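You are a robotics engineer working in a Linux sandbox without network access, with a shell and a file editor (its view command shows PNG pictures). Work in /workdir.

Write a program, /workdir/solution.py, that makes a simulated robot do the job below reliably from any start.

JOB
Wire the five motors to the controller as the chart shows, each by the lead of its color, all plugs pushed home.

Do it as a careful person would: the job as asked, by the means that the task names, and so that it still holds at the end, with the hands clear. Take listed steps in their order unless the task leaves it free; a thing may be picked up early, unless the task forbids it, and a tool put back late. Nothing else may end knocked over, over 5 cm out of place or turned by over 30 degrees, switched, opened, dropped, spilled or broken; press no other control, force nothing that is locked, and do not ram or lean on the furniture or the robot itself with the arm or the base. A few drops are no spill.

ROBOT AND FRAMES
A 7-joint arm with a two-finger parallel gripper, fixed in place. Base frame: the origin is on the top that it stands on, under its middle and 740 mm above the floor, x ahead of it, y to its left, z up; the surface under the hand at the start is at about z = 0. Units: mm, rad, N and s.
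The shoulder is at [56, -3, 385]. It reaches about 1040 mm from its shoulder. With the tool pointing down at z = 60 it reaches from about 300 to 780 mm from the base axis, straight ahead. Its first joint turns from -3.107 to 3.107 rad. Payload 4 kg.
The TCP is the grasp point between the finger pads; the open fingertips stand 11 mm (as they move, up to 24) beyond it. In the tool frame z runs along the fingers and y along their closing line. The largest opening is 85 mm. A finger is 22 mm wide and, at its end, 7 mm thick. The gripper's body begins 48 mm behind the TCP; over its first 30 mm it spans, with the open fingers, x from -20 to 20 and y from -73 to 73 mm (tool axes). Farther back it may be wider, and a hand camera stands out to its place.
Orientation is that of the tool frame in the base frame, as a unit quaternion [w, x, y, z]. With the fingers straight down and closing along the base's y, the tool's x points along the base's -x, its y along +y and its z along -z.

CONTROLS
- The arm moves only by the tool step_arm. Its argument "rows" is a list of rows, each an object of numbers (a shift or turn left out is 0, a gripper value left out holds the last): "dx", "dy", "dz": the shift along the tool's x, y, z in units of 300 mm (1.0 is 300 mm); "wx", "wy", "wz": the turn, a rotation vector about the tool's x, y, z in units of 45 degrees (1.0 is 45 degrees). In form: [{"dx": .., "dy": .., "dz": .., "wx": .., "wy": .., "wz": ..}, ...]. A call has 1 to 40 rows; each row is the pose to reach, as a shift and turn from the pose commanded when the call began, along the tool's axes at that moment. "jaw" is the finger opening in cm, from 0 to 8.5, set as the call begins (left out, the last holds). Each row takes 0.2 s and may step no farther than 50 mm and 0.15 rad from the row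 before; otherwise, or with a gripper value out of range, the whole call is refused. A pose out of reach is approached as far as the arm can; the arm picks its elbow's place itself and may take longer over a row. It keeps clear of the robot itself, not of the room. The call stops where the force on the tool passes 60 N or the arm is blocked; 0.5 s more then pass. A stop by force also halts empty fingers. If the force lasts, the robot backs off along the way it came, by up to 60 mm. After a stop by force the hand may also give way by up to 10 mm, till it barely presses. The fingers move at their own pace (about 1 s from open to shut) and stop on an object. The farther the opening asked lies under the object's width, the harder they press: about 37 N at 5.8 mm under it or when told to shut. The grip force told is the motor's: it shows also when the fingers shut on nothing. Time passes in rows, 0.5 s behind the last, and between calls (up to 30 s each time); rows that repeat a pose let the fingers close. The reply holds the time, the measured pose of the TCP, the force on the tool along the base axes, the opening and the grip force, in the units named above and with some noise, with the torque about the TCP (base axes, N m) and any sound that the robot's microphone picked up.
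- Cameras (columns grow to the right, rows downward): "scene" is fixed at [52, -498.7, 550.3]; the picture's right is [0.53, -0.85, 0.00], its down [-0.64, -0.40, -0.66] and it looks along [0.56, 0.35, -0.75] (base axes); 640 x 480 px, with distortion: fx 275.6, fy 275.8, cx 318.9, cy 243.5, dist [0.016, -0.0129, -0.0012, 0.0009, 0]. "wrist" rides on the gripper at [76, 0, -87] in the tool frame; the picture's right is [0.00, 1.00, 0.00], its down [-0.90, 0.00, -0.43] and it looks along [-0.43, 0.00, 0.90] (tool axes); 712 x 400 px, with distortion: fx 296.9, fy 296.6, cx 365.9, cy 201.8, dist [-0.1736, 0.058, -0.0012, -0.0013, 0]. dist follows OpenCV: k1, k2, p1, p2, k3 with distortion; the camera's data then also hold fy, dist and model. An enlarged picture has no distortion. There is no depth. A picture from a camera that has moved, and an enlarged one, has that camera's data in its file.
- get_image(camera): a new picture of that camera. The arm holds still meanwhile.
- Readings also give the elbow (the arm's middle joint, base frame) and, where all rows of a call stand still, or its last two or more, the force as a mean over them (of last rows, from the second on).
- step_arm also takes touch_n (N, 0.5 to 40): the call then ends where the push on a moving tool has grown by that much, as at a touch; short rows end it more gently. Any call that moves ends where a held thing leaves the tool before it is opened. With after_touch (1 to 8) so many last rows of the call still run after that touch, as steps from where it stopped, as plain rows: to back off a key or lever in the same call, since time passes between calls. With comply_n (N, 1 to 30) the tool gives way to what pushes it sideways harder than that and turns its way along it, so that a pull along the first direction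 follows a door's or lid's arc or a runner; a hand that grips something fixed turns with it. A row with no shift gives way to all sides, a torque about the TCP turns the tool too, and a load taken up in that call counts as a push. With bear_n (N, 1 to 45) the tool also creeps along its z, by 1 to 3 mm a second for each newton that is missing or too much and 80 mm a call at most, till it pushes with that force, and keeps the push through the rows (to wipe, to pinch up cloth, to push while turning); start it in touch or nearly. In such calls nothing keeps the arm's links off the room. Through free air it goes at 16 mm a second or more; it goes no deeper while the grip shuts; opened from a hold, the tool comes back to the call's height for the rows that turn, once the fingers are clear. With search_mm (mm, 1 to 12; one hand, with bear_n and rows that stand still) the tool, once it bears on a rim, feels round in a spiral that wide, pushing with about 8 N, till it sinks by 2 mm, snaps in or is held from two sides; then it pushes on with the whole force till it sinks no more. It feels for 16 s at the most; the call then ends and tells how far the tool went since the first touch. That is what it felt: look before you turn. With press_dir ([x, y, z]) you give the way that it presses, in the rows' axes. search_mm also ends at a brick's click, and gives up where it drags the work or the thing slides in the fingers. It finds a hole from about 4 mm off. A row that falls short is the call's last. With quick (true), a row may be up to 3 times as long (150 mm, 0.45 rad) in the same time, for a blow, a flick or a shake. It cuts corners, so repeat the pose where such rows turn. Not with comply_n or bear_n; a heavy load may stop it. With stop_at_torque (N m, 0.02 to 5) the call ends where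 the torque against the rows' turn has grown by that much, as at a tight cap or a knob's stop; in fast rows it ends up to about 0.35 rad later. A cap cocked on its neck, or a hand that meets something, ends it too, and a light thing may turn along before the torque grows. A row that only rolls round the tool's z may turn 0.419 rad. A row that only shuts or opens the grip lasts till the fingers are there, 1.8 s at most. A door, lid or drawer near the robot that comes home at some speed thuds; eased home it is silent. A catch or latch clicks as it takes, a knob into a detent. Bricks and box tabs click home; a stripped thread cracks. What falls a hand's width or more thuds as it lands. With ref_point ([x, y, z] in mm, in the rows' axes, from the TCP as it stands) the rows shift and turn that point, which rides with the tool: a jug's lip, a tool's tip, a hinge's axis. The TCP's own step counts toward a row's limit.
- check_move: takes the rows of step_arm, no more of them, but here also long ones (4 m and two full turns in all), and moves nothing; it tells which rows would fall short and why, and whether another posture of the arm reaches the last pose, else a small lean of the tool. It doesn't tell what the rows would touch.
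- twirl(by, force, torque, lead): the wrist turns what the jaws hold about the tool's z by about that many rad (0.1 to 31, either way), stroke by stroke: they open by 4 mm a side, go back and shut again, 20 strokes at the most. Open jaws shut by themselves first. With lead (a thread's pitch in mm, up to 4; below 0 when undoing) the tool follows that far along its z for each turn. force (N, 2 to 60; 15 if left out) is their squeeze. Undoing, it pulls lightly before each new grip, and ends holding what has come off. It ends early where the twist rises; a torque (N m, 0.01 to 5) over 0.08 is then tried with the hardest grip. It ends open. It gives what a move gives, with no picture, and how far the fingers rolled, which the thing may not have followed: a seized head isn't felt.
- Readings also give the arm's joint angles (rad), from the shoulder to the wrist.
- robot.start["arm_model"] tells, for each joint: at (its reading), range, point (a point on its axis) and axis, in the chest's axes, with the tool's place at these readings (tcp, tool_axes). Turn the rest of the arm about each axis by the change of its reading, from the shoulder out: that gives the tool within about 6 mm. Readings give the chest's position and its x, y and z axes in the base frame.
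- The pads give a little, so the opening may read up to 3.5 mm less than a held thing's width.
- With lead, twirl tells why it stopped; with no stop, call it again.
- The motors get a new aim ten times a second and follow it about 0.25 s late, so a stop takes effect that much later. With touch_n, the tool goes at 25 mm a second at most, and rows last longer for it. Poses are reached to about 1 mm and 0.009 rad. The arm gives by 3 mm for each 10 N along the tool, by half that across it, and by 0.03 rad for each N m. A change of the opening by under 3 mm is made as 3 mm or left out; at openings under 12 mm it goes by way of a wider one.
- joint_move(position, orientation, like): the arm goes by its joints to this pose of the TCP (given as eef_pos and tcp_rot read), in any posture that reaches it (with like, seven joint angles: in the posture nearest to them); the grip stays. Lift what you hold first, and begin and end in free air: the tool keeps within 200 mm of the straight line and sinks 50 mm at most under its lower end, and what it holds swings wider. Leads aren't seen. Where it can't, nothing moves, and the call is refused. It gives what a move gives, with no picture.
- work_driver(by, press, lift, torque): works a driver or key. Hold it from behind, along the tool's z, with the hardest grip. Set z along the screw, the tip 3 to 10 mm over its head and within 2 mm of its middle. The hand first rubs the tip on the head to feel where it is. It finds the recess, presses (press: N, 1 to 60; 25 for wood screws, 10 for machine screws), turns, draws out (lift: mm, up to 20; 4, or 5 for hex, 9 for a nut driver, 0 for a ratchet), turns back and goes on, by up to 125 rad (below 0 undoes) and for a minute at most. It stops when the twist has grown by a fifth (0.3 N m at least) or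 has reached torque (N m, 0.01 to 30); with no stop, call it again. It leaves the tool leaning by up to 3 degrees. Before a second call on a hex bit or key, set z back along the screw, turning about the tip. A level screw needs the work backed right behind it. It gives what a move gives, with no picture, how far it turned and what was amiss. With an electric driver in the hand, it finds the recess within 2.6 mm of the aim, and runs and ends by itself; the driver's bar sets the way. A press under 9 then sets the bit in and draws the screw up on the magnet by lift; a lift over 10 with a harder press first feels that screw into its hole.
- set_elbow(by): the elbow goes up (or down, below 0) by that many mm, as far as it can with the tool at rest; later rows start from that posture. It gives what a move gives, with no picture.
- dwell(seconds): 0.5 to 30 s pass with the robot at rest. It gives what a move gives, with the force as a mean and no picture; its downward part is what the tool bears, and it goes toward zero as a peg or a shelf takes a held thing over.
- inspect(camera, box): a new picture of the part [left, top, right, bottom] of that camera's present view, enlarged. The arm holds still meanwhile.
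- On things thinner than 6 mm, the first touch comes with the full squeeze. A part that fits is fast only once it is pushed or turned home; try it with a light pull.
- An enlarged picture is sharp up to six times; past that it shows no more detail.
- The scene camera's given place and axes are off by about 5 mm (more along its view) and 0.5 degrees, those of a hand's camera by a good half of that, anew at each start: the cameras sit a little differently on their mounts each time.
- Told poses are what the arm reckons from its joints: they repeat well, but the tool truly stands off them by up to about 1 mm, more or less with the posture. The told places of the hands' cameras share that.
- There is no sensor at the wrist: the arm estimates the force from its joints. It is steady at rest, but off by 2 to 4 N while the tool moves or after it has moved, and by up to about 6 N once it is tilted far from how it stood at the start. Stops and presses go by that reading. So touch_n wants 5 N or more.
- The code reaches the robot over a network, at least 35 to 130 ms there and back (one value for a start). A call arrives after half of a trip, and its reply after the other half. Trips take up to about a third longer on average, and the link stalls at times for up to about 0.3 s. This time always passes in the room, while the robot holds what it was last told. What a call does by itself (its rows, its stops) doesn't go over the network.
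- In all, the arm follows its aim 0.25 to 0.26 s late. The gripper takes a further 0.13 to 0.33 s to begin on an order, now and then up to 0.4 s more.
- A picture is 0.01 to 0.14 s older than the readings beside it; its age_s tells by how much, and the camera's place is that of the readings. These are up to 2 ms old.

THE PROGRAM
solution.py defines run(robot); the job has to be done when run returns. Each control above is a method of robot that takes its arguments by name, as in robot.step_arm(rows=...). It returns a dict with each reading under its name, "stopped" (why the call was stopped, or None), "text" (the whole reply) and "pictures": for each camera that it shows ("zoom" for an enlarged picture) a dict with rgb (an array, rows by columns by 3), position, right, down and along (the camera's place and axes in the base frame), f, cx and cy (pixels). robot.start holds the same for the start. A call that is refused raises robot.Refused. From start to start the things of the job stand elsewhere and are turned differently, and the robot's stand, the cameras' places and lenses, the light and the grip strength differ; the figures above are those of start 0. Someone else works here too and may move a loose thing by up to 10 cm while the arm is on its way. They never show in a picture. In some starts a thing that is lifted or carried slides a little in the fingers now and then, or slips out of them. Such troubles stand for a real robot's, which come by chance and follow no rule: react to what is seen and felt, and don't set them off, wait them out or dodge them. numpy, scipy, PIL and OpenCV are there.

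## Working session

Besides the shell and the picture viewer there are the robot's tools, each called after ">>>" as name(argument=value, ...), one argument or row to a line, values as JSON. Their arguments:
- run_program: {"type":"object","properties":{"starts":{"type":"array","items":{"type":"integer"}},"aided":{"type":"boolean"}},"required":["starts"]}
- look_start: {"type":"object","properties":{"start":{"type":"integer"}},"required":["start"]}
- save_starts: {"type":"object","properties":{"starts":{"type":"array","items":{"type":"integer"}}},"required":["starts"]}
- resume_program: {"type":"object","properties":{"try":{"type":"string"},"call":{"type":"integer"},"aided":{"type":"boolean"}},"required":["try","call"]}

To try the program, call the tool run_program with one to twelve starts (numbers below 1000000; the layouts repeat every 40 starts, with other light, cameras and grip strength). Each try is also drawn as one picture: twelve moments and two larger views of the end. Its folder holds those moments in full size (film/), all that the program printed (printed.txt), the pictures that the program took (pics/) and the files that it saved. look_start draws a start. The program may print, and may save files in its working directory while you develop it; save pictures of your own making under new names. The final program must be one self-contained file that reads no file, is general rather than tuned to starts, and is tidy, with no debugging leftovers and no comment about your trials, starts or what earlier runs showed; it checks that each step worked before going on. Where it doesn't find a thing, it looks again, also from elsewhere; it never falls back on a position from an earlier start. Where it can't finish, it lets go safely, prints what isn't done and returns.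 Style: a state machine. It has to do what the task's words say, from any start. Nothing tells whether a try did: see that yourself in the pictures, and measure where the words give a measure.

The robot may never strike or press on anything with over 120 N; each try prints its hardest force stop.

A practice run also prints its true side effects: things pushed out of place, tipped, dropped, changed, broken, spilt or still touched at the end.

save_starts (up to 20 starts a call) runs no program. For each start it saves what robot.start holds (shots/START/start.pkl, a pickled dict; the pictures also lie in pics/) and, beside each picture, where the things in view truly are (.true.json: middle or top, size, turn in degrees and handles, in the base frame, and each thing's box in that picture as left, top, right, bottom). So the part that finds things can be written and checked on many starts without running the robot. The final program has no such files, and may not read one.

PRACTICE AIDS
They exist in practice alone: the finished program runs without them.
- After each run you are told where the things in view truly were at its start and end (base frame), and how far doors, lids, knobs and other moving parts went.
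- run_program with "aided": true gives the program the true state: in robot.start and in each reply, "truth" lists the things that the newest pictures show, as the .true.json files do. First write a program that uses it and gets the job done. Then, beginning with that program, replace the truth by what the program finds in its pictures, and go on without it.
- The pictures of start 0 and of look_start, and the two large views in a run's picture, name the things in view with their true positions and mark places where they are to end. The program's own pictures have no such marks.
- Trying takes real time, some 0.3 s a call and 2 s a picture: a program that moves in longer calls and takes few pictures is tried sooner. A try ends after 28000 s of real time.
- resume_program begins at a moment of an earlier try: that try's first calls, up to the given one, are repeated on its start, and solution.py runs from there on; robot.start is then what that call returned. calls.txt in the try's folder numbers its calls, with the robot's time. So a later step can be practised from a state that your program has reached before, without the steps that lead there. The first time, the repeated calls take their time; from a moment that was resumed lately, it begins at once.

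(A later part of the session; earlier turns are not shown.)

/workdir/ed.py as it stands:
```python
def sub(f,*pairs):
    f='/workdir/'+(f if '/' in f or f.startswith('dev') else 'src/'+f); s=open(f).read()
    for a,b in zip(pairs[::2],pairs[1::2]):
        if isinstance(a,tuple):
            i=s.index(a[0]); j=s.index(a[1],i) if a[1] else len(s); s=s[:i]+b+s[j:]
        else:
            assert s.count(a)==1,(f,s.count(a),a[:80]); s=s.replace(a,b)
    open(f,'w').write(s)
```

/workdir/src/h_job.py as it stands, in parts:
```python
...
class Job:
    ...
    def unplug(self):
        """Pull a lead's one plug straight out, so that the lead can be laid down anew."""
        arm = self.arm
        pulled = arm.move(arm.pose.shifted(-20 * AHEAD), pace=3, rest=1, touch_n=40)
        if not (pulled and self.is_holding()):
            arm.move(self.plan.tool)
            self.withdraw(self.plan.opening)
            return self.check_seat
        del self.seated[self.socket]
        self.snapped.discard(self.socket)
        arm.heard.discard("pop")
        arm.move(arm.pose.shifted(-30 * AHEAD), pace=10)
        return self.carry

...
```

```bash
cd /workdir && python - <<'E'
from ed import sub
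sub('h_job.py', "pace=3, rest=1, touch_n=48)", "pace=3, rest=1, touch_n=40)")
E
sh build.sh; cat build.sh; cat src/a_geom.py src/b_colour.py src/d_plug.py
```

```text
ok 1910 lines
cd /workdir; if [ "$1" = final ]; then cat src/[a-z]_*.py > solution.py; python chk.py -u; else cat src/[a-z]_*.py dev_job.py > solution.py; python chk.py; fi
import functools
import itertools
import re
from collections import Counter
from dataclasses import dataclass, replace

import cv2
import numpy as np
from scipy.ndimage import gaussian_filter1d, maximum_filter1d
from scipy.optimize import least_squares, linear_sum_assignment
from scipy.spatial.transform import Rotation

UP = np.array([0.0, 0.0, 1.0])


# ---------------------------------------------------------------- geometry

def turn(vector):
    return Rotation.from_rotvec(np.array(vector, float)).as_matrix()


def turn_vector(matrix):
    return Rotation.from_matrix(matrix).as_rotvec()


def unit(vector):
    return vector / np.maximum(np.linalg.norm(vector, axis=-1, keepdims=True), 1e-9)


def level(heading):
    return np.array([np.cos(heading), np.sin(heading), 0.0])


def heading_of(vector):
    return np.arctan2(vector[1], vector[0])


def wrap(angle):
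    return (angle + np.pi) % (2 * np.pi) - np.pi


def grid(*axes):
    return np.array(list(itertools.product(*axes)), float)


class Pose:
    """A frame: its origin p and its axes, the columns of R."""

    def __init__(self, p, R):
        self.p, self.R = np.array(p, float), np.array(R, float)

    def __matmul__(self, other):
        return Pose(self.p + self.R @ other.p, self.R @ other.R)

    def inverse(self):
        return Pose(-self.R.T @ self.p, self.R.T)

    def out(self, points):
        return np.asarray(points, float) @ self.R.T + self.p

    def into(self, points):
        return (np.asarray(points, float) - self.p) @ self.R

    def shifted(self, by):
        return Pose(self.p + by, self.R)

    def turned(self, vector, about):
        return Pose(about + turn(vector) @ (self.p - about), turn(vector) @ self.R)


BASE = Pose(np.zeros(3), np.eye(3))


def hand_axes(heading, lean=0.0, roll=0.0):
    """Tool axes with the fingers down and the camera looking toward heading.

    lean tips the fingers toward heading, roll tips them to its left."""
    ahead = level(heading)
    left = np.cross(UP, ahead)
    return turn(ahead * roll) @ turn(-left * lean) @ np.column_stack([-ahead, left, -UP])


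# ---------------------------------------------------------------- pictures

class View:
    """A picture with its camera's pose in a frame; error is the mount's shift and turn in camera axes."""

    def __init__(self, picture, error=np.zeros(6), frame=BASE):
        self.rgb = picture["rgb"]
        axes = Rotation.from_matrix(np.column_stack([picture[k] for k in ("right", "down", "along")]))
        self.told = frame.inverse() @ Pose(picture["position"], axes.as_matrix())
        self.focal = np.array([picture["f"], picture.get("fy", picture["f"])])
        self.centre = np.array([picture["cx"], picture["cy"]])
        self.dist = np.array(picture.get("dist", np.zeros(5)), float)
        self.size = np.array(self.rgb.shape[1::-1])
        self.maps = {}
        self.correct(error)

    def correct(self, error):
        self.pose = self.told @ Pose(error[:3], turn(error[3:]))

    def project(self, points):
        local = self.pose.into(points)
        depth = np.maximum(local[..., 2], 1.0)
        x, y = local[..., 0] / depth, local[..., 1] / depth
        k1, k2, p1, p2, k3 = self.dist
        r2 = np.minimum(x * x + y * y, 4.0)
        k = 1 + r2 * (k1 + r2 * (k2 + r2 * k3))
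        bent = np.stack([x * k + 2 * p1 * x * y + p2 * (r2 + 2 * x * x),
                         y * k + 2 * p2 * x * y + p1 * (r2 + 2 * y * y)], -1)
        return bent * self.focal + self.centre

    def rays(self, pixels):
        bent = (np.asarray(pixels, float).reshape(-1, 1, 2) - self.centre) / self.focal
        flat = cv2.undistortPointsIter(bent, np.eye(3), self.dist, None, None, (3, 40, 1e-9))[:, 0]
        return unit(np.c_[flat, np.ones(len(flat))] @ self.pose.R.T)

    def at_height(self, pixels, z):
        rays = self.rays(pixels)
        return self.pose.p + rays * (z - self.pose.p[2]) / np.minimum(rays[:, 2:], -1e-3)

    def scale(self, points):
        """Pixels per mm at these points."""
        return self.focal[0] / np.maximum(self.pose.into(points)[..., 2], 1.0)

    def inside(self, pixels, margin=2):
        return ((pixels >= margin) & (pixels < self.size - margin)).all(-1)


def sample(image, pixels):
    """Values of an image at an array of (column, row) places."""
    flat = np.clip(pixels, -9, 9999).astype(np.float32).reshape(-1, 2)
    padded = np.resize(flat, (-(-len(flat) // 1024), 1024, 2))
    values = cv2.remap(image, padded[..., 0], padded[..., 1], cv2.INTER_LINEAR)
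    return values.reshape((-1,) + image.shape[2:])[:len(flat)].reshape(pixels.shape[:-1] + image.shape[2:])


def ramp(value, low, high):
    return np.clip((value - low) / (high - low), 0, 1).astype(np.float32)


# ---------------------------------------------------------------- colours

WOOD = np.array([203.0, 168.0, 122.0])
# hue range in degrees, the saturation from which a pixel counts, and the strong and weak colour channel
LEAD_COLOURS = {"red": (-12, 14, 0.46, 0, 1), "orange": (16, 32, 0.58, 0, 2), "yellow": (32, 68, 0.68, 1, 2),
                "green": (100, 165, 0.33, 1, 0), "blue": (208, 240, 0.38, 2, 0)}


def colour_maps(view, gains):
    """Fill in how much each pixel looks like each lead, the controller, wood and white plastic."""
    smooth = cv2.GaussianBlur(view.rgb.astype(np.float32), (0, 0), 0.7)
    balanced = smooth * gains.astype(np.float32) + 2
    hue, sat, value = cv2.split(cv2.cvtColor(balanced, cv2.COLOR_RGB2HSV))
    hue = np.where(hue > 300, hue - 360, hue)
    lit = ramp(value, 22, 45)
    strength = sat + 0.01 * np.clip(hue - 33, 0, 22) * (hue < 80) + 0.06 * ramp(value, 130, 250)
    # where the red channel is overexposed, orange looks yellowish
    tint = hue - ramp(smooth[..., 0], 243, 253) * np.clip((hue - 22) / 2, 0, 9) * (hue < 80)
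    for name, (low, high, least, _, _) in LEAD_COLOURS.items():
        view.maps[name] = (ramp(tint, low - 2, low + 2) * ramp(tint, high + 2, high - 2)
                           * ramp(strength, least - 0.05, least + 0.05) * lit)
    view.maps["lead"] = np.minimum(sum(view.maps[name] for name in LEAD_COLOURS), 1)
    view.maps["balanced"] = balanced
    r, g, b = cv2.split(np.log(balanced + 4))
    view.maps["teal"] = ramp((g + b) / 2 - r, 0.05, 0.2) * (np.abs(b - g - 0.06) < 0.22) * (value > 24)
    view.maps["wood"] = ramp(sat, 0.2, 0.3) * (np.abs(hue - 34) < 20) * ramp(value, 75, 115)
    view.maps["pale"] = ramp(sat, 0.38, 0.28) * ramp(value, 90, 165)
    view.maps["white"] = ramp(sat, 0.35, 0.22) * ramp(value, 60, 110)
    return view


def lead_masks(view):
    """Where each lead shows in a picture from afar, in which thin blue and green cords pale against the wood."""
    r, g, b = cv2.split(np.log(view.maps["balanced"] + 4))
    window = np.ones((9, 9))
    faint = ((cv2.morphologyEx(np.maximum(g, b) - r, cv2.MORPH_TOPHAT, window) > 0.15)
             & (cv2.morphologyEx(r, cv2.MORPH_BLACKHAT, window) > 0.3) & (cv2.blur(view.maps["wood"], (13, 13)) > 0.45))
    extra = {"blue": faint & (b - g > -0.12), "green": faint & (b - g < -0.2) & (g > r)}
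    return {colour: np.float32((view.maps[colour] > 0.5) | extra.get(colour, False)) for colour in LEAD_COLOURS}


def white_balance(view, points):
    """Channel gains that give the bare bench at these points its usual tint."""
    pixels = view.project(points)
    colours = sample(view.rgb, pixels[view.inside(pixels)]).astype(float)
    colours = colours[(colours.max(1) < 250) & (colours.min(1) > 50)]
    if len(colours) < 20:
        return np.ones(3)
    gains = np.median(WOOD / colours * (colours[:, 1:2] / WOOD[1]), axis=0)
    return np.clip(gains, 0.8, 1.25)


# ---------------------------------------------------------------- plugs
# Plug frame: origin in the middle of the body, x toward the nose, y across its width.

BODY_HALF = np.array([12.0, 9.0, 6.0])
NOSE_TIP = 20.2
# each part is a convex core and the radius by which it is rounded
PLUG_PARTS = {
    "body": (grid([-10.5, 10.5], [-7.35, 7.35], [-4.5, 4.5]), 1.5),
    "boot": (np.array([[x, r * np.cos(a), r * np.sin(a)] for x, r in ((-12, 3.7), (-21, 2.6))
                       for a in np.arange(16) * np.pi / 8]), 0.0),
    "nose": (np.r_[grid([12, 18.7], [-6.25, 6.25], [-2.6, 2.6]), grid([NOSE_TIP], [-5.05, 5.05], [-1.4, 1.4])], 0.0)}
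# how far a plug's pose may differ from the guess: mm along and rad about its own axes
LYING = np.array([5.0, 5.0, 0.5, 0.06, 0.06, 0.3, 0.05])
RESTING = np.array([5.0, 5.0, 5.0, 0.4, 0.25, 0.3, 0.05])
HELD = np.array([1.5, 1.2, 0.6, 0.03, 0.03, 0.02, 0.5])
HELD_ASKEW = np.array([1.5, 1.2, 1.2, 0.03, 0.08, 0.02, 0.5])
SLIPPED = np.array([4.0, 1.5, 4.0, 0.15, 0.3, 0.02, 0.5])
SEATED = np.array([4.0, 2.0, 0.2, 0.02, 0.02, 0.03, 0.05])
ALL_HEADINGS = [flat_pose(0, 0, heading) for heading in np.arange(24) * np.pi / 12]


def hull_of(pixels):
    return cv2.convexHull(pixels.astype(np.float32), returnPoints=False)[:, 0]


def plug_outline(view, pose, front):
    """Points of the plug's visible outline in its own frame, their outward ways, and which are on the nose."""
    eye = pose.into(view.pose.p)
    scale = view.scale(pose.p)
    flat = {name: view.project(pose.out(core)) for name, (core, _) in PLUG_PARTS.items()}
    hulls = {name: hull_of(pixels) for name, pixels in flat.items()}
    outline = []
    for name, (core, radius) in PLUG_PARTS.items():
        hiders = [other for other in PLUG_PARTS if other != name and (name, other, eye[0] < 12) != ("body", "nose", True)]
        for a, b in zip(core[hulls[name]], core[np.roll(hulls[name], -1)]):
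            count = int(np.linalg.norm(b - a) / 1.2)
            way = unit(np.cross(b - a, a - eye))
            way *= np.sign(way @ (a - core.mean(0)))
            for part in (np.arange(count) + 0.5) / max(count, 1):
                point = a + part * (b - a) + radius * way
                pixel = tuple(view.project(pose.out(point)))
                if all(cv2.pointPolygonTest(flat[other][hulls[other]].astype(np.float32), pixel, True)
                       < -(PLUG_PARTS[other][1] + 0.6) * scale for other in hiders):
                    outline.append(np.r_[point, way, name == "nose"])
    outline = np.array([entry for entry in outline if entry[0] < front])
    return outline[:, :3], outline[:, 3:6], outline[:, 6] > 0


def find_edges(view, colour, pixels, normals, on_nose, reach):
    """Where the lead's colour or the white nose ends, within reach pixels along each normal, and how surely."""
    strong, weak = LEAD_COLOURS[colour][3:]
    steps = np.arange(-reach - 4, reach + 4, 0.5)
    strips = sample(view.maps["balanced"], pixels[:, None] + steps[:, None] * normals[:, None])
    drops = gaussian_filter1d(-np.log(strips + 12), 1.5, axis=1, order=1) * 2
    slopes = np.where(on_nose[:, None], np.linalg.norm(drops, axis=2) / 2, drops[..., strong] - drops[..., weak])
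    slopes = np.minimum(slopes, 0.1 + 0.1 * slopes) * np.exp(-0.5 * (steps / reach) ** 2)
    near = np.abs(steps - steps[slopes.argmax(1)][:, None]) < 3.1
    sharp = np.linalg.norm(gaussian_filter1d(strips, 1.2, axis=1, order=1), axis=2) * near
    caps = np.maximum(sharp - 0.6 * sharp.max(1, keepdims=True), 0) + 1e-12
    edges = pixels + normals * (caps @ steps / caps.sum(1))[:, None]
    return edges, ramp(slopes.max(1), 0.015, 0.05) * view.inside(edges, 4)


def fit_plug(views, colour, guess, spread, front=NOSE_TIP + 1):
    """Fit a plug's pose to the edges near a guess, leaving out its outline ahead of x = front.

    Returns the pose and the share of the outline that was found."""
    scale = views[0].scale(guess.p)
    noise = 0.07 + 0.25 / scale
    # the pose's change, the outline's swelling by blur, and that of the flanks, which fingers may shade
    change, spread = np.zeros(8), np.r_[spread[:6], 0.2 / scale, spread[6]]

    def moved(change):
        return guess @ Pose(change[:3], turn(change[3:6]))

    def sighting(view, pose, reach):
        points, ways, on_nose = plug_outline(view, pose, front)
        on_flank = (np.abs(ways[:, 1]) > 0.7) & (np.abs(points[:, 0]) < BODY_HALF[0])
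        pixels = view.project(pose.out(points))
        normals = unit(view.project(pose.out(points + 0.1 * ways)) - pixels)
        edges, weights = find_edges(view, colour, pixels, normals, on_nose, max(reach * scale, 2.0))
        return (view, points, edges, normals), np.array([weights, on_flank, on_nose])

    def misses(change):
        pose = moved(change)
        gaps = [((view.project(pose.out(points)) - edges) * normals).sum(1) for view, points, edges, normals in sights]
        return np.concatenate(gaps) / scale + change[6] + change[7] * on_flank

    for reach in (2.5, 1.6, 1.0, 0.7, 0.7):
        sights, marks = zip(*(sighting(view, moved(change), reach) for view in views))
        weights, on_flank, on_nose = np.hstack(marks)
        doubt = noise + spread[7] * on_flank
        for _ in range(4):
            miss = misses(change)
            trust = weights / doubt / np.sqrt(3 + 3 * (miss / (0.25 * (reach - 0.6) + doubt)) ** 2)
            slope = np.column_stack([(misses(change + step) - miss) / 1e-4 for step in np.eye(8) * 1e-4])
            change -= np.linalg.lstsq(np.r_[slope * trust[:, None], np.diag(1 / spread)],
                                      np.r_[miss * trust, change / spread], rcond=None)[0]
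    found = weights * (np.abs(misses(change)) < 2 * noise + doubt)
    return moved(change), float(np.average(found, weights=1 - 0.6 * on_flank - 0.3 * on_nose))


def plug_shadows(eye, pose, frame, half):
    """Masks of a plug's coloured parts and its nose, cast from the eye on a frame's plane at 1 mm a pixel."""
    eye = frame.into(eye)
    masks = {}
    for name, (core, radius) in PLUG_PARTS.items():
        points = frame.into(pose.out(core + 0.85 * radius * np.sign(core)))
        cast = (eye + (points - eye) * eye[2] / (eye[2] - points[:, 2:]))[:, :2] + half
        masks[name] = np.zeros((2 * half + 1,) * 2, np.uint8)
        cv2.fillConvexPoly(masks[name], np.round((cast[hull_of(cast)]) * 16).astype(np.int32), 1, shift=4)
    coloured = cv2.erode(masks["body"], np.ones((2, 2))) | masks["boot"]
    return coloured, masks["nose"] & ~coloured


def plane_map(view, image, frame, half):
    """An image of the view resampled on a frame's plane at 1 mm a pixel."""
    xs, ys = np.meshgrid(*[np.arange(-half, half + 1)] * 2)
    return sample(image, view.project(frame.out(np.stack([xs, ys, 0 * xs], -1))))


def match_plug(views, colour, frame, postures, reach):
    """The best of some poses, each shifted up to reach mm in a frame's plane, as (score, pose)."""
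    half = 30
    planes = [[plane_map(view, view.maps[name], frame, half + reach) for name in (colour, "lead", "white")]
              for view in views]
    best = (-np.inf, None)
    for posture in postures:
        scores = 0
        for view, (own, lead, white) in zip(views, planes):
            coloured, nose = plug_shadows(view.pose.p, frame @ posture, frame, half)
            ring = cv2.dilate(coloured, np.ones((7, 7))) & ~coloured
            inner, ring, nose = (np.float32(mask / max(mask.sum(), 12)) for mask in (coloured, ring, nose))
            scores += sum(cv2.matchTemplate(image, weights / len(views), cv2.TM_CCORR) for image, weights in (
                (own, 0.6 * inner - 0.7 * ring - 0.1 * nose), (lead, 0.4 * inner), (white, 0.15 * nose)))
        row, column = np.unravel_index(scores.argmax(), scores.shape)
        if scores[row, column] > best[0]:
            best = (float(scores[row, column]), frame @ posture.shifted([column - reach, row - reach, 0]))
    return best


def rolled(pose, angle):
    return pose @ Pose(np.zeros(3), turn([angle, 0, 0]))


def lying_plug(view, colour, spot):
    """A plug lying flat near a spot in a picture from well above, as (score, pose)."""
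    score, pose = match_plug([view], colour, flat_pose(*spot[:2], 0, BODY_HALF[2]), ALL_HEADINGS, 7)
    if score < 0.5:
        return 0.0, pose
    pose, found = fit_plug([view], colour, pose, LYING)
    return score * (0.5 + found / 2), pose


def resting_plug(views, colour, spot):
    """A plug near a spot, at any height and on any side, from several close pictures, as (score, pose)."""
    score, start = max((match_plug(views, colour, flat_pose(*spot[:2], 0, z), ALL_HEADINGS, 14)
                        for z in (6, 12, 19, 27, 36)), key=lambda item: item[0])
    if score < 0.45:
        return 0.0, start
    pose, found = fit_plug(views, colour, start, RESTING)
    if found < 0.85:
        turns = [Pose(np.zeros(3), turn(UP * angle)) for angle in (-0.26, 0, 0.26, np.pi)]
        for roll in (-0.6, 0.6, np.pi / 2):
            _, guess = match_plug(views, colour, start, [rolled(posture, roll) for posture in turns], 5)
            other, share = fit_plug(views, colour, guess, RESTING)
            if share > found + 0.02:
                pose, found = other, share
    return found, pose if pose.R[2, 2] > 0 else rolled(pose, np.pi)


def held_plug(view, colour, guess, spread):
    """The pose of the plug between the fingers and the share of its outline found; it may have slid or tipped."""
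    pose, found = fit_plug([view], colour, guess, spread)
    if found < 0.68:
        for pitch in (0, -0.2, 0.2):
            _, start = match_plug([view], colour, guess, [Pose(np.zeros(3), turn([0, pitch, 0]))], 12)
            other, share = fit_plug([view], colour, start, SLIPPED)
            if share > found + 0.08:
                pose, found = other, share
    return pose, found


def boot_held_plug(view, colour, guess, tool):
    """The pose of a plug held by its boot, from its front edge as it shows between the fingers; None if it has slid."""
    corner = [BODY_HALF[0] - 0.8, 0, BODY_HALF[2]]
    across = np.arange(-2.5, 2.6, 0.5)
    points = guess.into(tool.out(tool.into(guess.out(corner)) * [1, 0, 1])) * [0, 1, 0] + corner + grid([0], across, [0])
    pixels = view.project(guess.out(points))
    per_mm = view.project(guess.out(points + [1, 0, 0])) - pixels
    edges, weights = find_edges(view, colour, pixels, unit(per_mm), np.zeros(len(points), bool),
                                3.5 * np.linalg.norm(per_mm[0]))
    ahead = ((edges - pixels) * per_mm).sum(1) / (per_mm ** 2).sum(1)
    slope, offset = np.polyfit(across, ahead, 1)
    if weights.mean() < 0.6 or abs(offset) > 3.5 or np.std(ahead - slope * across) > 0.4:
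        return None
    # an edge that seems farther ahead stands higher; small offsets come from play along the boot
    roll, rise = (value - np.clip(value, -play, play) for value, play in ((slope / 1.1, 0.04), (offset / 1.1, 0.6)))
    return guess.turned(guess.R @ [roll, -rise / 27, 0], guess.out([-15, 0, 0]))


def seated_plug(view, colour, seat):
    """By how many mm a plug stands out of its seat, judged by its rear end, or None if none is there."""
    pose, found = max((fit_plug([view], colour, seat @ flat_pose(-gap, 0, 0), SEATED, front=4.0) for gap in (0, 3, 6)),
                      key=lambda item: item[1])
    return -seat.into(pose.p)[0] if found > 0.5 else None


def crossed_share(view, colour, pose):
    """The share of a plug's top that shows the colour of another lead."""
    pixels = view.project(pose.out(grid(range(-10, 11), range(-6, 7), [BODY_HALF[2]])))
    return (sample(view.maps["lead"], pixels) - sample(view.maps[colour], pixels) > 0.7).mean()


def between_pads(grip):
    """A plug's pose in the tool frame as the pads leave it when they close on its body: centred and square."""
    along = unit(grip.R[:, 0] * [1, 0, 1])
    across = np.array([0, np.copysign(1, grip.R[1, 1]), 0])
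    return Pose(grip.p * [1, 0, 1], np.column_stack([along, across, np.cross(along, across)]))


def plug_spots(view, colour):
    """Places on the bench, seen from well above, where the colour covers a patch too wide for a cord."""
    rows, columns = np.nonzero(cv2.erode(view.maps[colour], np.ones((4, 4))) > 0.5)
    if not len(rows):
        return []
    pixels = np.c_[columns, rows][::len(rows) // 2500 + 1]
    spots = view.at_height(pixels, BODY_HALF[2])
    disc = np.array([[x, y, 0] for x, y in grid(*[range(-9, 10, 3)] * 2) if np.hypot(x, y) < 10])
    cover = sample(view.maps[colour], view.project(spots[:, None] + disc)).mean(1) * (-view.rays(pixels)[:, 2] > 0.65)
    found = []
    while cover.max() > 0.5:
        near = np.linalg.norm(spots - spots[cover.argmax()], axis=1)
        found.append(spots[(near < 14) & (cover > 0.8 * cover.max())].mean(0))
        cover[(near < 8) | (np.linalg.norm(spots - found[-1], axis=1) < 17)] = 0
    return found


def cord_points(views, centre):
    """For each colour, the points near a centre that all pictures show on a cord's middle line or a plug."""
    span, heights = np.arange(-76, 77, 1.5), np.arange(-1, 58, 1.5)
    cells = np.stack(np.meshgrid(centre[0] + span, centre[1] + span, heights, indexing="ij"), -1)
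    pixels = [view.project(cells) for view in views]
    hidden = [0.6 * sample(view.maps["lead"], places) * (heights < 9) for view, places in zip(views, pixels)]
    points = {}
    for colour in LEAD_COLOURS:
        shown = [sample(cv2.GaussianBlur(view.maps[colour], (0, 0), view.scale(centre)), places)
                 for view, places in zip(views, pixels)]
        solid = np.sort(shown, axis=0)[1] * np.maximum(shown, hidden).prod(0)
        solid = gaussian_filter1d(solid, 1.5, axis=2, mode="nearest")
        points[colour] = cells[(solid > 0.2) & (solid >= maximum_filter1d(solid, 9, axis=2))]
    return points
```

>>> run_program(
  starts=[21],
)

```text
start 21: the program ran to its end; ended at 1388 s after 789 calls; force stops 0; side effects: none; picture: runs/025_start21/film.png
truly, at the start (base frame, mm): red motor lead middle [625.0, -268.0, 2.0]; red plug middle [656.0, -179.0, 6.0], turned -38.0 degrees; red plug middle [703.0, -216.0, 6.0], turned -38.0 degrees; green motor lead middle [333.0, -186.0, 3.0]; green plug middle [327.0, -92.0, 6.0], turned -15.0 degrees; green plug middle [385.0, -107.0, 6.0], turned -15.0 degrees; blue motor lead middle [834.0, -187.0, 3.0]; blue plug middle [861.0, -97.0, 6.0], turned -35.0 degrees; blue plug middle [910.0, -132.0, 6.0], turned -35.0 degrees; yellow motor lead middle [171.0, -156.0, 3.0]; yellow plug middle [179.0, -62.0, 6.0], turned -24.0 degrees; yellow plug middle [234.0, -87.0, 6.0], turned -24.0 degrees; orange motor lead middle [486.0, -232.0, 3.0]; orange plug middle [487.0, -138.0, 6.0], turned -19.0 degrees; orange plug middle [544.0, -158.0, 6.0], turned -19.0 degrees
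truly, at the end (base frame, mm): red motor lead middle [379.0, -139.0, 17.0]; red plug middle [310.0, -59.0, 34.0], turned 0.0 degrees; red plug middle [444.0, -48.0, 34.0], turned 0.0 degrees; green motor lead middle [430.0, -140.0, 15.0]; green plug middle [375.0, -59.0, 34.0], turned 0.0 degrees; green plug middle [482.0, -48.0, 34.0], turned -1.0 degrees; blue motor lead middle [590.0, -139.0, 15.0]; blue plug middle [520.0, -48.0, 35.0], turned 1.0 degrees; blue plug middle [665.0, -59.0, 34.0], turned 0.0 degrees; yellow motor lead middle [643.0, -136.0, 15.0]; yellow plug middle [558.0, -48.0, 34.0], turned 0.0 degrees; yellow plug middle [730.0, -59.0, 34.0], turned -1.0 degrees; orange motor lead middle [691.0, -132.0, 14.0]; orange plug middle [596.0, -48.0, 34.0], turned 1.0 degrees; orange plug middle [795.0, -59.0, 34.0], turned -1.0 degrees
g1 g1^U g6b r0^ r5 o9b^ o9b^! o9b^! o9b^! o9b^! o9b^! o9b^! o9b^! o9b^! o9b^! o9b^! o9b^! o9b^! POP o4^ o4^U oM o9b y8^ y3+ b2b^ b7 | seated 10 cpu 165 elbow 415 J4 short 0
```

```bash
cd /workdir && grep -n "" runs/025_start21/trace.txt | sed -n 1,175p | cut -c1-220
```

```text
1:find_rig #0 t=0 p0 p1 p2 p3 p4 p5
2:    shoulder [-460 37 385] err [-1.7 -4.1 -6.1]
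3:read_chart #13 t=15 p6 p7 p8 p9
4:survey #21 t=24 p10 p11 p12
5:    JOINT [-0.60 0.73 -0.48 1.43 0.36 1.07 -1.50] -> [-0.32 0.67 0.02 1.44 -0.01 1.04 -1.22]
6:    r[183 -183]52 r[136 -146]53 o[24 -122]70 o[-33 -102]71 y[-285 -50]68 y[-340 -26]67 g[-135 -71]74 g[-193 -56]76 b[341 -64]54 b[390 -98]53
7:choose #28 t=34
8:    plan g[-135 -71]74 z6 p-6 r1 cov0 sock 1 body 0 cost 17.3 end1 lean/roll [2 0] tip 1 snag 0.0 reach 348
9:look_closely #28 t=34 p13 p14 p15
10:    close 0.98 [-134.7 -70.9 6.2]
11:choose #34 t=47
12:    plan g[-135 -71]75 z6 p0 r0 cov0 sock 1 body 0 cost 17.0 end1 lean/roll [9 0] tip 0 snag 0.0 reach 355
13:grasp #34 t=47
14:    #38 [-136.0 -78.0 25.5] F [1 -1 2] 25.6 r12: T
15:    jaw 18.1
16:lift #39 t=58 p16
17:    held [-4.7 0.0 21.2][-0.3 8.6 0.2] 0.93 18.1 prior [-3.9 0.0 20.7][0.0 8.9 -0.0]
18:carry #41 t=61
19:line_up #42 t=63 p17
20:    held [-4.8 -0.4 21.4][-0.3 8.3 0.2] 0.94 18.1 prior [-4.7 0.0 21.2][-0.3 8.6 0.2]
21:    socket [0.2 0.2 0.3]
22:push #44 t=65
23:    press 14N/-5.4 16N/-0.2 snap 1N/0.0 jaw 18.1
24:survey #50 t=74 p18 p19 p20
25:    r[136 -145]54 r[183 -183]53 o[24 -122]70 o[-33 -102]71 y[-285 -50]67 y[-341 -26]67 b[341 -64]55 b[391 -98]53
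26:choose #56 t=82
27:    plan g[-38 -11]89 z34 p0 r0 cov0 sock 1 body 0 cost 8.5 RESORT lean/roll [9 0] tip 27 snag 0.0 reach 435 lay [-238 -149] 20
28:survey #56 t=82 p21 p22 p23
29:    r[183 -182]52 r[136 -145]52 o[24 -122]70 o[-33 -102]70 y[-286 -50]67 b[340 -63]55 b[390 -98]54
30:choose #62 t=92
31:    plan g[-38 -11]89 z34 p0 r0 cov0 sock 1 body 0 cost 8.5 RESORT lean/roll [9 0] tip 27 snag 0.0 reach 435 lay [-238 -149] 20
32:survey #62 t=92 p24 p25 p26
33:    r[137 -145]52 r[184 -182]51 o[23 -122]72 o[-32 -102]69 y[-285 -51]67 y[-340 -27]67 b[341 -64]55 b[391 -98]53
34:choose #68 t=102
35:    plan g[-38 -11]89 z34 p0 r0 cov0 sock 1 body 0 cost 8.5 RESORT lean/roll [9 0] tip 27 snag 0.0 reach 435 lay [-238 -149] 20
36:grasp #68 t=102
37:    jaw 18.1
38:unplug #73 t=115
39:    #74 [-37.7 -37.9 53.0] F [-0 -1 -0] 18.1  heard: pop
40:carry #75 t=119
41:line_up #78 t=142 p27
42:    held [-4.9 -0.4 19.7][0.1 10.0 0.0] 0.96 18.1 prior [-4.3 -0.0 19.5][0.0 8.8 0.0]
43:    socket [0.4 0.1 0.1]
44:push #80 t=144
45:    press 15N/-5.2 19N/-3.1 24N/0.3 snap 3N/0.4 jaw 18.1
46:survey #87 t=154 p28 p29 p30
47:    JOINT [-0.57 0.72 -0.42 1.43 0.31 1.06 -1.47] -> [-0.32 0.67 0.02 1.44 -0.01 1.03 -1.23]
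48:    r[183 -183]52 r[136 -146]53 o[24 -122]70 o[-34 -102]75 y[-286 -50]67 y[-341 -26]67 g[-227 -146]174 b[341 -64]54 b[391 -98]54
49:choose #94 t=163
50:    plan g[-227 -146]174 z6 p0 r1 cov0 sock 6 body 0 cost 0.1 lean/roll [-1 -0] tip 0 snag 0.0 reach 301
51:look_closely #94 t=163 p31 p32 p33
52:    close 0.97 [-227.2 -145.1 5.8]
53:choose #100 t=175
54:    plan g[-227 -145]174 z6 p0 r0 cov0 sock 6 boot 0 cost 1.5 lean/roll [-0 0] tip 0 snag 0.0 reach 322
55:grasp #100 t=175
56:    #104 [-201.7 -147.9 24.5] F [0 -1 1] 14.1 r12: T
57:    jaw 7.6
58:lift #106 t=189 p34
59:    boot [0.0 0.0] 7.6
60:carry #108 t=192
61:line_up #109 t=196 p35
62:    boot [0.0 -2.5] 7.2
63:    socket [0.1 0.2 0.4]
64:push #111 t=198
65:    press 15N/-4.1 26N/-2.6 snap 1N/-2.4 jaw 7.2
66:survey #117 t=207 p36 p37 p38
67:    r[183 -183]53 r[136 -145]53 o[24 -122]71 o[-32 -101]69 y[-285 -50]67 y[-340 -26]67 b[341 -64]55 b[391 -98]53
68:choose #123 t=214
69:    plan r[183 -183]53 z6 p-4 r-1 cov0 sock 0 body 0 cost 14.1 end1 lean/roll [4 0] tip 0 snag 0.0 reach 674 lay [-206 -120] -40
70:look_closely #123 t=214 p39 p40 p41
71:    close 0.97 [183.2 -182.0 6.8]
72:choose #129 t=224
73:    plan r[183 -182]51 z6 p0 r0 cov0 sock 0 body 0 cost 13.8 end1 lean/roll [9 0] tip 0 snag 0.0 reach 666 lay [-206 -120] -40
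74:grasp #129 t=224
75:    #133 [179.1 -187.4 25.6] F [-0 -1 1] 26.0 r13: T
76:    jaw 18.1
77:lift #134 t=236 p42
78:    held [-4.2 0.2 20.8][-0.3 8.4 0.1] 0.84 18.1 prior [-3.9 -0.0 20.5][0.0 8.3 0.0]
79:carry #136 t=239
80:line_up #139 t=266 p43
81:    held [-4.6 -0.4 21.2][0.0 7.7 0.2] 0.96 18.1 prior [-4.2 0.2 20.8][-0.3 8.4 0.1]
82:    socket [0.2 0.2 0.4]
83:push #141 t=267
84:    press 9N/-2.3 22N/0.1 snap 5N/0.3 jaw 18.1
85:survey #147 t=277 p44 p45 p46
86:    r[-229 -58]130 o[24 -122]70 o[-32 -102]69 y[-286 -50]67 y[-341 -26]68 b[341 -64]55 b[391 -98]53
87:choose #153 t=284
88:    plan r[-229 -58]130 z6 p-1 r0 cov0 sock 5 body 0 cost 0.4 lean/roll [7 0] tip -0 snag 0.0 reach 294
89:look_closely #153 t=284 p47 p48 p49
90:    close 1.00 [-229.3 -57.6 6.3]
91:choose #159 t=295
92:    plan r[-229 -58]131 z6 p0 r0 cov8 sock 5 body 0 cost 0.8 lean/roll [9 0] tip 0 snag 0.2 reach 303
93:grasp #159 t=295
94:    #163 [-224.7 -62.4 25.3] F [-0 0 0] 26.8 r13: T
95:    jaw 18.1
96:lift #164 t=306 p50
97:    held [-5.0 -0.7 21.2][-0.4 8.4 0.1] 0.94 18.1 prior [-3.8 0.0 20.6][0.0 8.6 0.0]
98:carry #166 t=310
99:line_up #167 t=312 p51
100:    held [-5.9 -0.3 21.5][-0.5 8.0 0.2] 0.94 18.1 prior [-5.0 -0.7 21.2][-0.4 8.4 0.1]
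101:    socket [0.2 0.4 0.6]
102:push #169 t=314
103:    press 17N/-4.6 16N/-0.6 27N/1.1 snap 4N/1.2 jaw 18.1
104:survey #176 t=324 p52 p53 p54
105:    o[24 -122]71 o[-32 -102]69 y[-286 -50]67 y[-341 -26]67 b[341 -64]54 b[391 -98]53
106:choose #182 t=331
107:    plan o[-32 -102]69 z6 p-2 r0 cov4 sock 4 body 0 cost 16.4 end-1 lean/roll [-2 -0] tip 4 snag 0.5 reach 453 lay [206 -120] -139
108:look_closely #182 t=331 p55 p56 p57
109:    close 0.80 [-32.5 -101.7 6.2]
110:choose #188 t=342
111:    plan o[24 -122]71 z6 p-2 r0 cov0 sock 9 boot 0 cost 17.1 end1 lean/roll [-2 -4] tip -0 snag 0.0 reach 489 lay [75 -149] 20
112:look_closely #188 t=342 p58 p59 p60
113:    close 0.99 [24.2 -122.0 6.5]
114:choose #194 t=352
115:    plan o[24 -122]70 z6 p0 r0 cov0 sock 9 boot 0 cost 16.9 end1 lean/roll [-0 -5] tip -0 snag 0.0 reach 486 lay [75 -149] 20
116:grasp #194 t=352
117:    #198 [14.6 -146.1 25.5] F [-0 -2 -0] 14.1 r12: T
118:    jaw 7.6
119:lift #200 t=365 p61
120:    boot [0.0 -1.5] 7.6
121:carry #202 t=368
122:line_up #205 t=389 p62
123:    boot [0.0 0.0] 7.6
124:    socket [0.0 -0.5 -0.7]
125:push #207 t=391
126:    press 13N/-7.5 14N/-2.6 snap 4N/-2.7 jaw 7.6
127:survey #213 t=400 p63 p64 p65
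128:    y[-286 -50]67 y[-341 -26]67 b[341 -64]54 b[391 -98]53
129:choose #219 t=407
130:    plan o[275 -22]89 z34 p0 r0 cov0 sock 9 boot 0 cost 8.5 RESORT lean/roll [-0 -5] tip 24 snag 0.0 reach 715 lay [105 -120] -9
131:survey #219 t=407 p66 p67 p68
132:    y[-286 -50]66 b[341 -63]55 b[390 -98]54
133:choose #225 t=416
134:    plan o[275 -22]89 z34 p0 r0 cov0 sock 9 boot 0 cost 8.5 RESORT lean/roll [-0 -5] tip 24 snag 0.0 reach 715 lay [105 -120] -9
135:survey #225 t=416 p69 p70 p71
136:    y[-285 -51]68 y[-340 -27]67 b[341 -64]55 b[391 -98]54
137:choose #231 t=425
138:    plan o[275 -22]89 z34 p0 r0 cov0 sock 9 boot 0 cost 8.5 RESORT lean/roll [-0 -5] tip 24 snag 0.0 reach 715 lay [105 -120] -9
139:grasp #231 t=425
140:    #235 [273.1 -48.3 63.7] F [0 0 -0] 15.2 r8: T
141:    jaw 0
142:survey #237 t=437 p72 p73 p74
143:    y[-286 -50]67 y[-340 -26]67 b[341 -64]55 b[391 -98]54
144:choose #243 t=444
145:    plan o[275 -22]89 z34 p0 r0 cov0 sock 9 boot 0 cost 8.5 RESORT lean/roll [-0 -5] tip 24 snag 0.0 reach 715 lay [105 -120] -9
146:survey #243 t=444 p75 p76 p77
147:    y[-286 -50]67 b[341 -63]55 b[390 -98]53
148:choose #249 t=454
149:    plan o[275 -22]89 z34 p0 r0 cov0 sock 9 boot 0 cost 8.5 RESORT lean/roll [-0 -5] tip 24 snag 0.0 reach 715 lay [105 -120] -9
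150:survey #249 t=454 p78 p79 p80
151:    y[-285 -51]68 y[-340 -27]69 b[341 -64]55 b[391 -98]54
152:choose #255 t=462
153:    plan o[275 -22]89 z34 p0 r0 cov0 sock 9 boot 0 cost 8.5 RESORT lean/roll [-0 -5] tip 24 snag 0.0 reach 715 lay [105 -120] -9
154:grasp #255 t=462
155:    #259 [272.3 -48.0 62.6] F [-1 -1 0] 15.2 r8: T
156:    jaw 0
157:survey #261 t=475 p81 p82 p83
158:    y[-286 -49]67 y[-341 -26]68 b[341 -64]55 b[391 -98]54
159:choose #267 t=482
160:    plan o[275 -22]89 z34 p0 r0 cov0 sock 9 boot 0 cost 8.5 RESORT lean/roll [-0 -5] tip 24 snag 0.0 reach 715 lay [105 -120] -9
161:survey #267 t=482 p84 p85 p86
162:    y[-286 -50]66 b[341 -63]54 b[390 -98]53
163:choose #273 t=492
164:    plan o[275 -22]89 z34 p0 r0 cov0 sock 9 boot 0 cost 8.5 RESORT lean/roll [-0 -5] tip 24 snag 0.0 reach 715 lay [105 -120] -9
165:survey #273 t=492 p87 p88 p89
166:    y[-285 -51]68 y[-340 -27]68 b[341 -64]55 b[391 -98]54
167:choose #279 t=500
168:    plan o[275 -22]89 z34 p0 r0 cov0 sock 9 boot 0 cost 8.5 RESORT lean/roll [-0 -5] tip 24 snag 0.0 reach 715 lay [105 -120] -9
169:grasp #279 t=500
170:    #283 [273.1 -48.3 63.2] F [-1 0 -1] 12.7 r9: T
171:    jaw 0
172:survey #285 t=513 p90 p91 p92
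173:    y[-286 -50]67 y[-340 -26]67 b[341 -64]55 b[391 -98]54
174:choose #291 t=520
175:    plan o[275 -22]89 z34 p0 r0 cov0 sock 9 boot 0 cost 8.5 RESORT lean/roll [-0 -5] tip 24 snag 0.0 reach 715 lay [105 -120] -9
```

```bash
cd /workdir && grep -n "" runs/025_start21/trace.txt | sed -n '175,420p' | grep -v "survey #\|choose #\|RESORT\|  y\[-28" | cut -c1-200
```

```text
184:grasp #303 t=538
185:    #307 [272.6 -48.4 63.1] F [-1 -0 0] 13.1 r9: T
186:    jaw 0
199:grasp #327 t=577
200:    #331 [273.0 -48.7 63.2] F [0 -1 0] 13.1 r8: T
201:    jaw 0
214:grasp #351 t=616
215:    #355 [272.2 -47.7 63.0] F [-2 -3 -1] 13.1 r9: T
216:    jaw 0
229:grasp #375 t=654
230:    #379 [273.6 -48.2 61.6] F [1 -1 -1] 13.1 r10: T
231:    jaw 0
244:grasp #399 t=693
245:    #403 [271.9 -48.4 59.4] F [-3 -1 0] 13.7 r9: T
246:    jaw 0
252:    JOINT [-0.21 0.64 0.37 1.74 -0.30 0.81 -0.84] -> [-0.43 0.63 0.03 1.73 -0.02 0.78 -1.09]
260:grasp #424 t=732
261:    #428 [272.3 -48.7 58.6] F [-2 -1 -0] 13.1 r10: T
262:    jaw 0
275:grasp #448 t=770
276:    #452 [273.0 -48.4 58.4] F [-0 -1 -1] 13.1 r10: T
277:    jaw 0
290:grasp #472 t=808
291:    #476 [273.9 -49.5 56.0] F [-1 -2 1] 13.1 r11: T
292:    jaw 0.0
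305:grasp #498 t=851
306:    #502 [273.7 -48.5 48.5] F [-0 -3 -1] 14.8  heard: pop
307:    jaw 0.0
309:check_seat #506 t=867 p171 p172
310:    gap 9 None
311:    gap 9 None
312:check_seat #510 t=870 p173
313:    gap 1 0.3
314:check_seat #512 t=873 p174
315:    gap 0 -0.1
316:check_seat #514 t=875 p175
317:    gap 6 -0.4
318:check_seat #516 t=877 p176
319:    gap 5 -0.8
321:    o[132 -122]150 o[282 -20]95 y[-286 -50]67 y[-341 -26]66 b[341 -64]57 b[391 -98]53
323:    plan o[132 -122]150 z6 p0 r-3 cov0 sock 4 body 0 cost 15.1 end-1 lean/roll [9 -1] tip 0 snag 0.0 reach 667 lay [206 -120] -139
324:look_closely #524 t=886 p180 p181 p182
325:    close 1.00 [131.5 -122.5 6.8]
327:    plan o[132 -122]151 z6 p0 r0 cov1 sock 4 body 0 cost 15.3 end-1 lean/roll [-0 0] tip 0 snag 0.2 reach 621 lay [206 -120] -139
328:grasp #530 t=897
329:    #534 [137.0 -125.1 24.3] F [-1 -3 2] 26.0 r12: T
330:    jaw 18.1
331:lift #535 t=910 p183
332:    held [-7.5 -1.0 18.6][-0.4 -0.4 -0.2] 0.93 18.1 prior [-6.2 0.0 18.4][0.0 0.0 0.0]
333:carry #537 t=913
334:line_up #540 t=937 p184
335:    held [-8.0 -0.1 18.9][-0.1 -0.3 0.6] 1.00 18.1 prior [-7.5 -1.0 18.6][-0.4 -0.4 -0.2]
336:    socket [0.1 -0.1 -0.1]
337:push #542 t=939
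338:    press 13N/-6.5 18N/-2.1 snap 0N/-0.2 jaw 18.1
351:grasp #566 t=973
352:    jaw 18.1
353:unplug #571 t=983
354:    #572 [76.4 -38.3 52.8] F [0 -2 1] 18.1  heard: pop
355:carry #573 t=986
356:line_up #576 t=1010 p194
357:    held [-3.9 -0.3 20.0][-0.1 4.3 0.2] 0.98 18.1 prior [-4.0 0.0 19.1][-0.0 8.8 0.0]
358:    socket [0.1 0.1 0.1]
359:push #578 t=1012
360:    press 13N/-6.2 20N/-3.4 27N/-0.2 snap 1N/-0.1 jaw 18.1
362:    o[272 -135]24 y[-285 -50]68 y[-340 -26]67 b[341 -64]57 b[390 -98]53
364:    plan o[272 -135]24 z6 p-3 r0 cov0 sock 9 boot 0 cost 2.1 lean/roll [-3 -8] tip -0 snag 0.0 reach 718
365:look_closely #591 t=1030 p198 p199 p200
366:    close 0.97 [270.6 -134.8 9.5]
368:    plan o[271 -135]24 z9 p-2 r13 cov1 sock None body 0 cost 5.7 lean/roll [25 11] tip 0 snag 0.0 reach 686
369:grasp #597 t=1040
370:    #601 [263.5 -142.7 29.6] F [-1 -0 1] 26.8 r13: T
371:    jaw 18.1
372:lift #602 t=1052
373:lay_down #603 t=1056
374:    rest [170 -70 6] hd 58
376:    o[170 -69]61 y[-286 -50]67 y[-341 -26]68 b[341 -64]56 b[391 -98]53
378:    plan o[170 -69]61 z6 p-1 r3 cov0 sock 9 boot 0 cost 1.9 lean/roll [-2 -1] tip -0 snag 0.0 reach 631
379:look_closely #614 t=1079 p204 p205 p206
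380:    close 0.98 [170.4 -68.9 6.9]
382:    plan o[170 -69]60 z6 p0 r0 cov0 sock 9 boot 0 cost 1.7 lean/roll [-0 -5] tip -0 snag 0.0 reach 608
383:grasp #620 t=1088
384:    #624 [156.8 -91.0 25.5] F [-0 -1 0] 14.1 r13: T
385:    jaw 7.6
386:lift #626 t=1101 p207
387:    boot [0.0 0.0] 7.6
388:carry #628 t=1104
389:line_up #629 t=1107 p208
390:    boot [0.0 0.0] 7.6
391:    socket [-0.2 -0.3 -0.5]
392:push #631 t=1108
393:    press 14N/-8.3 18N/-3.1 snap 4N/-3.0 jaw 7.6
397:    plan y[-286 -50]68 z6 p-1 r0 cov0 sock 8 body 0 cost 14.0 end1 lean/roll [24 -0] tip 0 snag 0.0 reach 261 lay [10 -149] 20
398:look_closely #643 t=1125 p212 p213 p214
399:    close 0.96 [-285.1 -48.8 5.9]
401:    plan y[-285 -49]67 z6 p0 r0 cov4 sock 8 body 0 cost 17.8 end1 lean/roll [26 0] tip -0 snag 3.8 reach 264 lay [10 -149] 20
402:grasp #649 t=1133
403:    #653 [-290.9 -60.9 26.2] F [-1 -2 1] 26.0 r12: T
404:    jaw 18.1
405:lift #654 t=1145 p215
406:    held [-3.1 0.1 24.6][-0.3 26.0 0.3] 1.00 18.1 prior [-2.8 0.0 24.5][-0.0 25.9 0.0]
407:carry #656 t=1149
408:line_up #659 t=1173 p216
409:    held [-3.3 -0.3 24.6][0.0 25.3 0.5] 0.96 18.1 prior [-3.1 0.1 24.6][-0.3 26.0 0.3]
410:    socket [-0.0 0.1 0.2]
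411:push #661 t=1174
412:    press 12N/-5.8 19N/-1.3 snap 3N/-1.1 jaw 18.1
414:    JOINT [-0.54 0.71 -0.36 1.43 0.27 1.05 -1.44] -> [-0.32 0.67 0.02 1.44 -0.02 1.03 -1.22]
415:    y[25 -150]169 b[341 -64]56 b[391 -98]53
417:    plan y[25 -150]169 z6 p0 r-2 cov0 sock 3 body 0 cost 0.4 lean/roll [9 0] tip 0 snag 0.0 reach 579
418:look_closely #674 t=1193 p220 p221 p222
419:    close 1.00 [25.0 -149.8 5.8]
```

```bash
cd /workdir && sed -n 270,295p src/g_plan.py; cat src/c_rig.py | head -40; cat vw.py
```

```text
    def order_costs(self, bench):
        """For each lead, what speaks against wiring it next; a lead that is begun comes first."""
        untouched = [colour for colour in self.wiring if len(self.free_sockets(colour)) == 2]
        harm = {}
        for first, later in itertools.permutations(untouched, 2):
            covers = [self.covering(first, plug) for plug in bench.plugs if plug.colour == later]
            harm[first, later] = 4 * sum(covers) + 14 * min(covers, default=0)
        costs = {colour: np.inf if colour in untouched else 0.0 for colour in self.wiring}
        for order in itertools.permutations(untouched) if untouched else ():
            cost = 12 + sum(harm[pair] for pair in itertools.combinations(order, 2))
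            costs[order[0]] = min(cost, costs[order[0]])
        return costs

    def effort(self, plug, socket):
        """About what it will cost to get a plug from its place into a socket."""
        plan = self.plugging_plan(plug, socket)
        near_stand = np.linalg.norm((plug.pose.p - self.arm.shoulder)[:2]) < 220
        return min(plan.cost, 4.0) if plan else 4.0 + 4 * near_stand

    def add_laying(self, plan, twin, bench):
        """For a lead's first plug: leave the other one lying, or lift the whole lead and lay it down on top."""
        mouth, colour = SOCKETS[plan.socket] * [1, 1, 0], plan.plug.colour
        second = next(socket for socket in self.wiring[colour] if socket != plan.socket)
        side = np.sign(mouth[0] - SOCKETS[second, 0])
        seated = seat_pose(SOCKETS[plan.socket]) @ plan.handle.inverse() @ plan.tool
        end, options = plan.plug.end, []


# ---------------------------------------------------------------- the rig
# Rig frame: x along the rail, y from the controller's face backward, z up from the bench.

SOCKET_HEIGHT = 34.0
SOCKET_HALF = np.array([6.85, 3.2])
SOCKETS = np.array([[x, 0.0, SOCKET_HEIGHT] for x in (-76, -38, 0, 38, 76)]
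                   + [[x, -11.0, SOCKET_HEIGHT] for x in (-210, -145, 145, 210, 275)])
CONTROLLER_TOP = 67.0
MOTORS_X = SOCKETS[5:, 0]
BENCH_PATCH = grid(np.linspace(-220, 280, 40), np.linspace(-140, -40, 8), [0])
SURE_RIG = 3.0
# what is expected where: (colour map, weight, points)
RIG_LOOKS = [
    ("teal", 2.0, np.r_[grid(np.linspace(-92, 92, 9), [30, 52, 74], [CONTROLLER_TOP]),
                        grid([-93, -57, -19, 19, 57, 93], [5, 15], [CONTROLLER_TOP])]),
    ("teal", -1.0, np.r_[grid([-106, 106], [10, 40, 70], [CONTROLLER_TOP]),
                         grid(np.linspace(-92, 92, 6), [88], [CONTROLLER_TOP])]),
    ("pale", 0.4, grid(SOCKETS[:5, 0], [13], [CONTROLLER_TOP])),
    ("pale", 1.0, np.r_[grid(MOTORS_X, [-6], [46]), grid(np.r_[MOTORS_X - 8, MOTORS_X + 8], [-11], [42])]),
    ("pale", -0.5, grid(np.r_[MOTORS_X - 19, MOTORS_X + 19], [-8], [40])),
    ("wood", -0.7, grid(np.r_[MOTORS_X - 13, MOTORS_X + 13], [10, 32], [60])),
    ("teal", -0.7, grid(np.r_[MOTORS_X - 13, MOTORS_X + 13], [10, 32], [60])),
    ("wood", 1.0, grid(np.linspace(-230, 290, 14), [-45, -70], [0]))]


def flat_pose(x, y, yaw, z=0.0):
    return Pose([x, y, z], turn(UP * yaw))


def placed(places, points):
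    """The points of a flat-lying model at each of many (x, y, yaw)."""
    cos, sin = np.cos(places[:, 2:]), np.sin(places[:, 2:])
    x = places[:, :1] + cos * points[:, 0] - sin * points[:, 1]
    y = places[:, 1:2] + sin * points[:, 0] + cos * points[:, 1]
    return np.stack([x, y, np.broadcast_to(points[:, 2], x.shape)], -1)


def match(view, looks, places):
# usage: vw.py run cols scale idx... -> v/w.png
import sys,glob
from lg import *
from montage import montage
def run_dir(s):
    return sorted(glob.glob(f'/workdir/runs/{s}') or glob.glob(f'/workdir/runs/{s}*'))[-1].split('/')[-1]
def view_of(G,e):
    return G['colour_maps'](G['View'](e['pic'],e['err'],G['Pose'](*e['frame'])),e['gains'])
if __name__=='__main__':
    d=run_dir(sys.argv[1]); L=load_log(d)['log']; cols=int(sys.argv[2]); sc=float(sys.argv[3])
    idx=[]
    for a in sys.argv[4:]:
        if a.isdigit(): idx.append(int(a))
        elif '-' in a and a[0].isdigit(): lo,hi=a.split('-'); idx+=range(int(lo),int(hi)+1)
        else: idx+=[i for i,e in enumerate(L) if e['tag']==a]
    ims=[cv2.resize(L[i]['pic']['rgb'][...,::-1],(int(712*sc),int(400*sc)),interpolation=cv2.INTER_AREA) for i in idx]
    montage(ims,cols,'v/w.png',['%d %s'%(i,L[i]['tag']) for i in idx]); print(idx, L[idx[0]]['pic']['rgb'].shape)
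```

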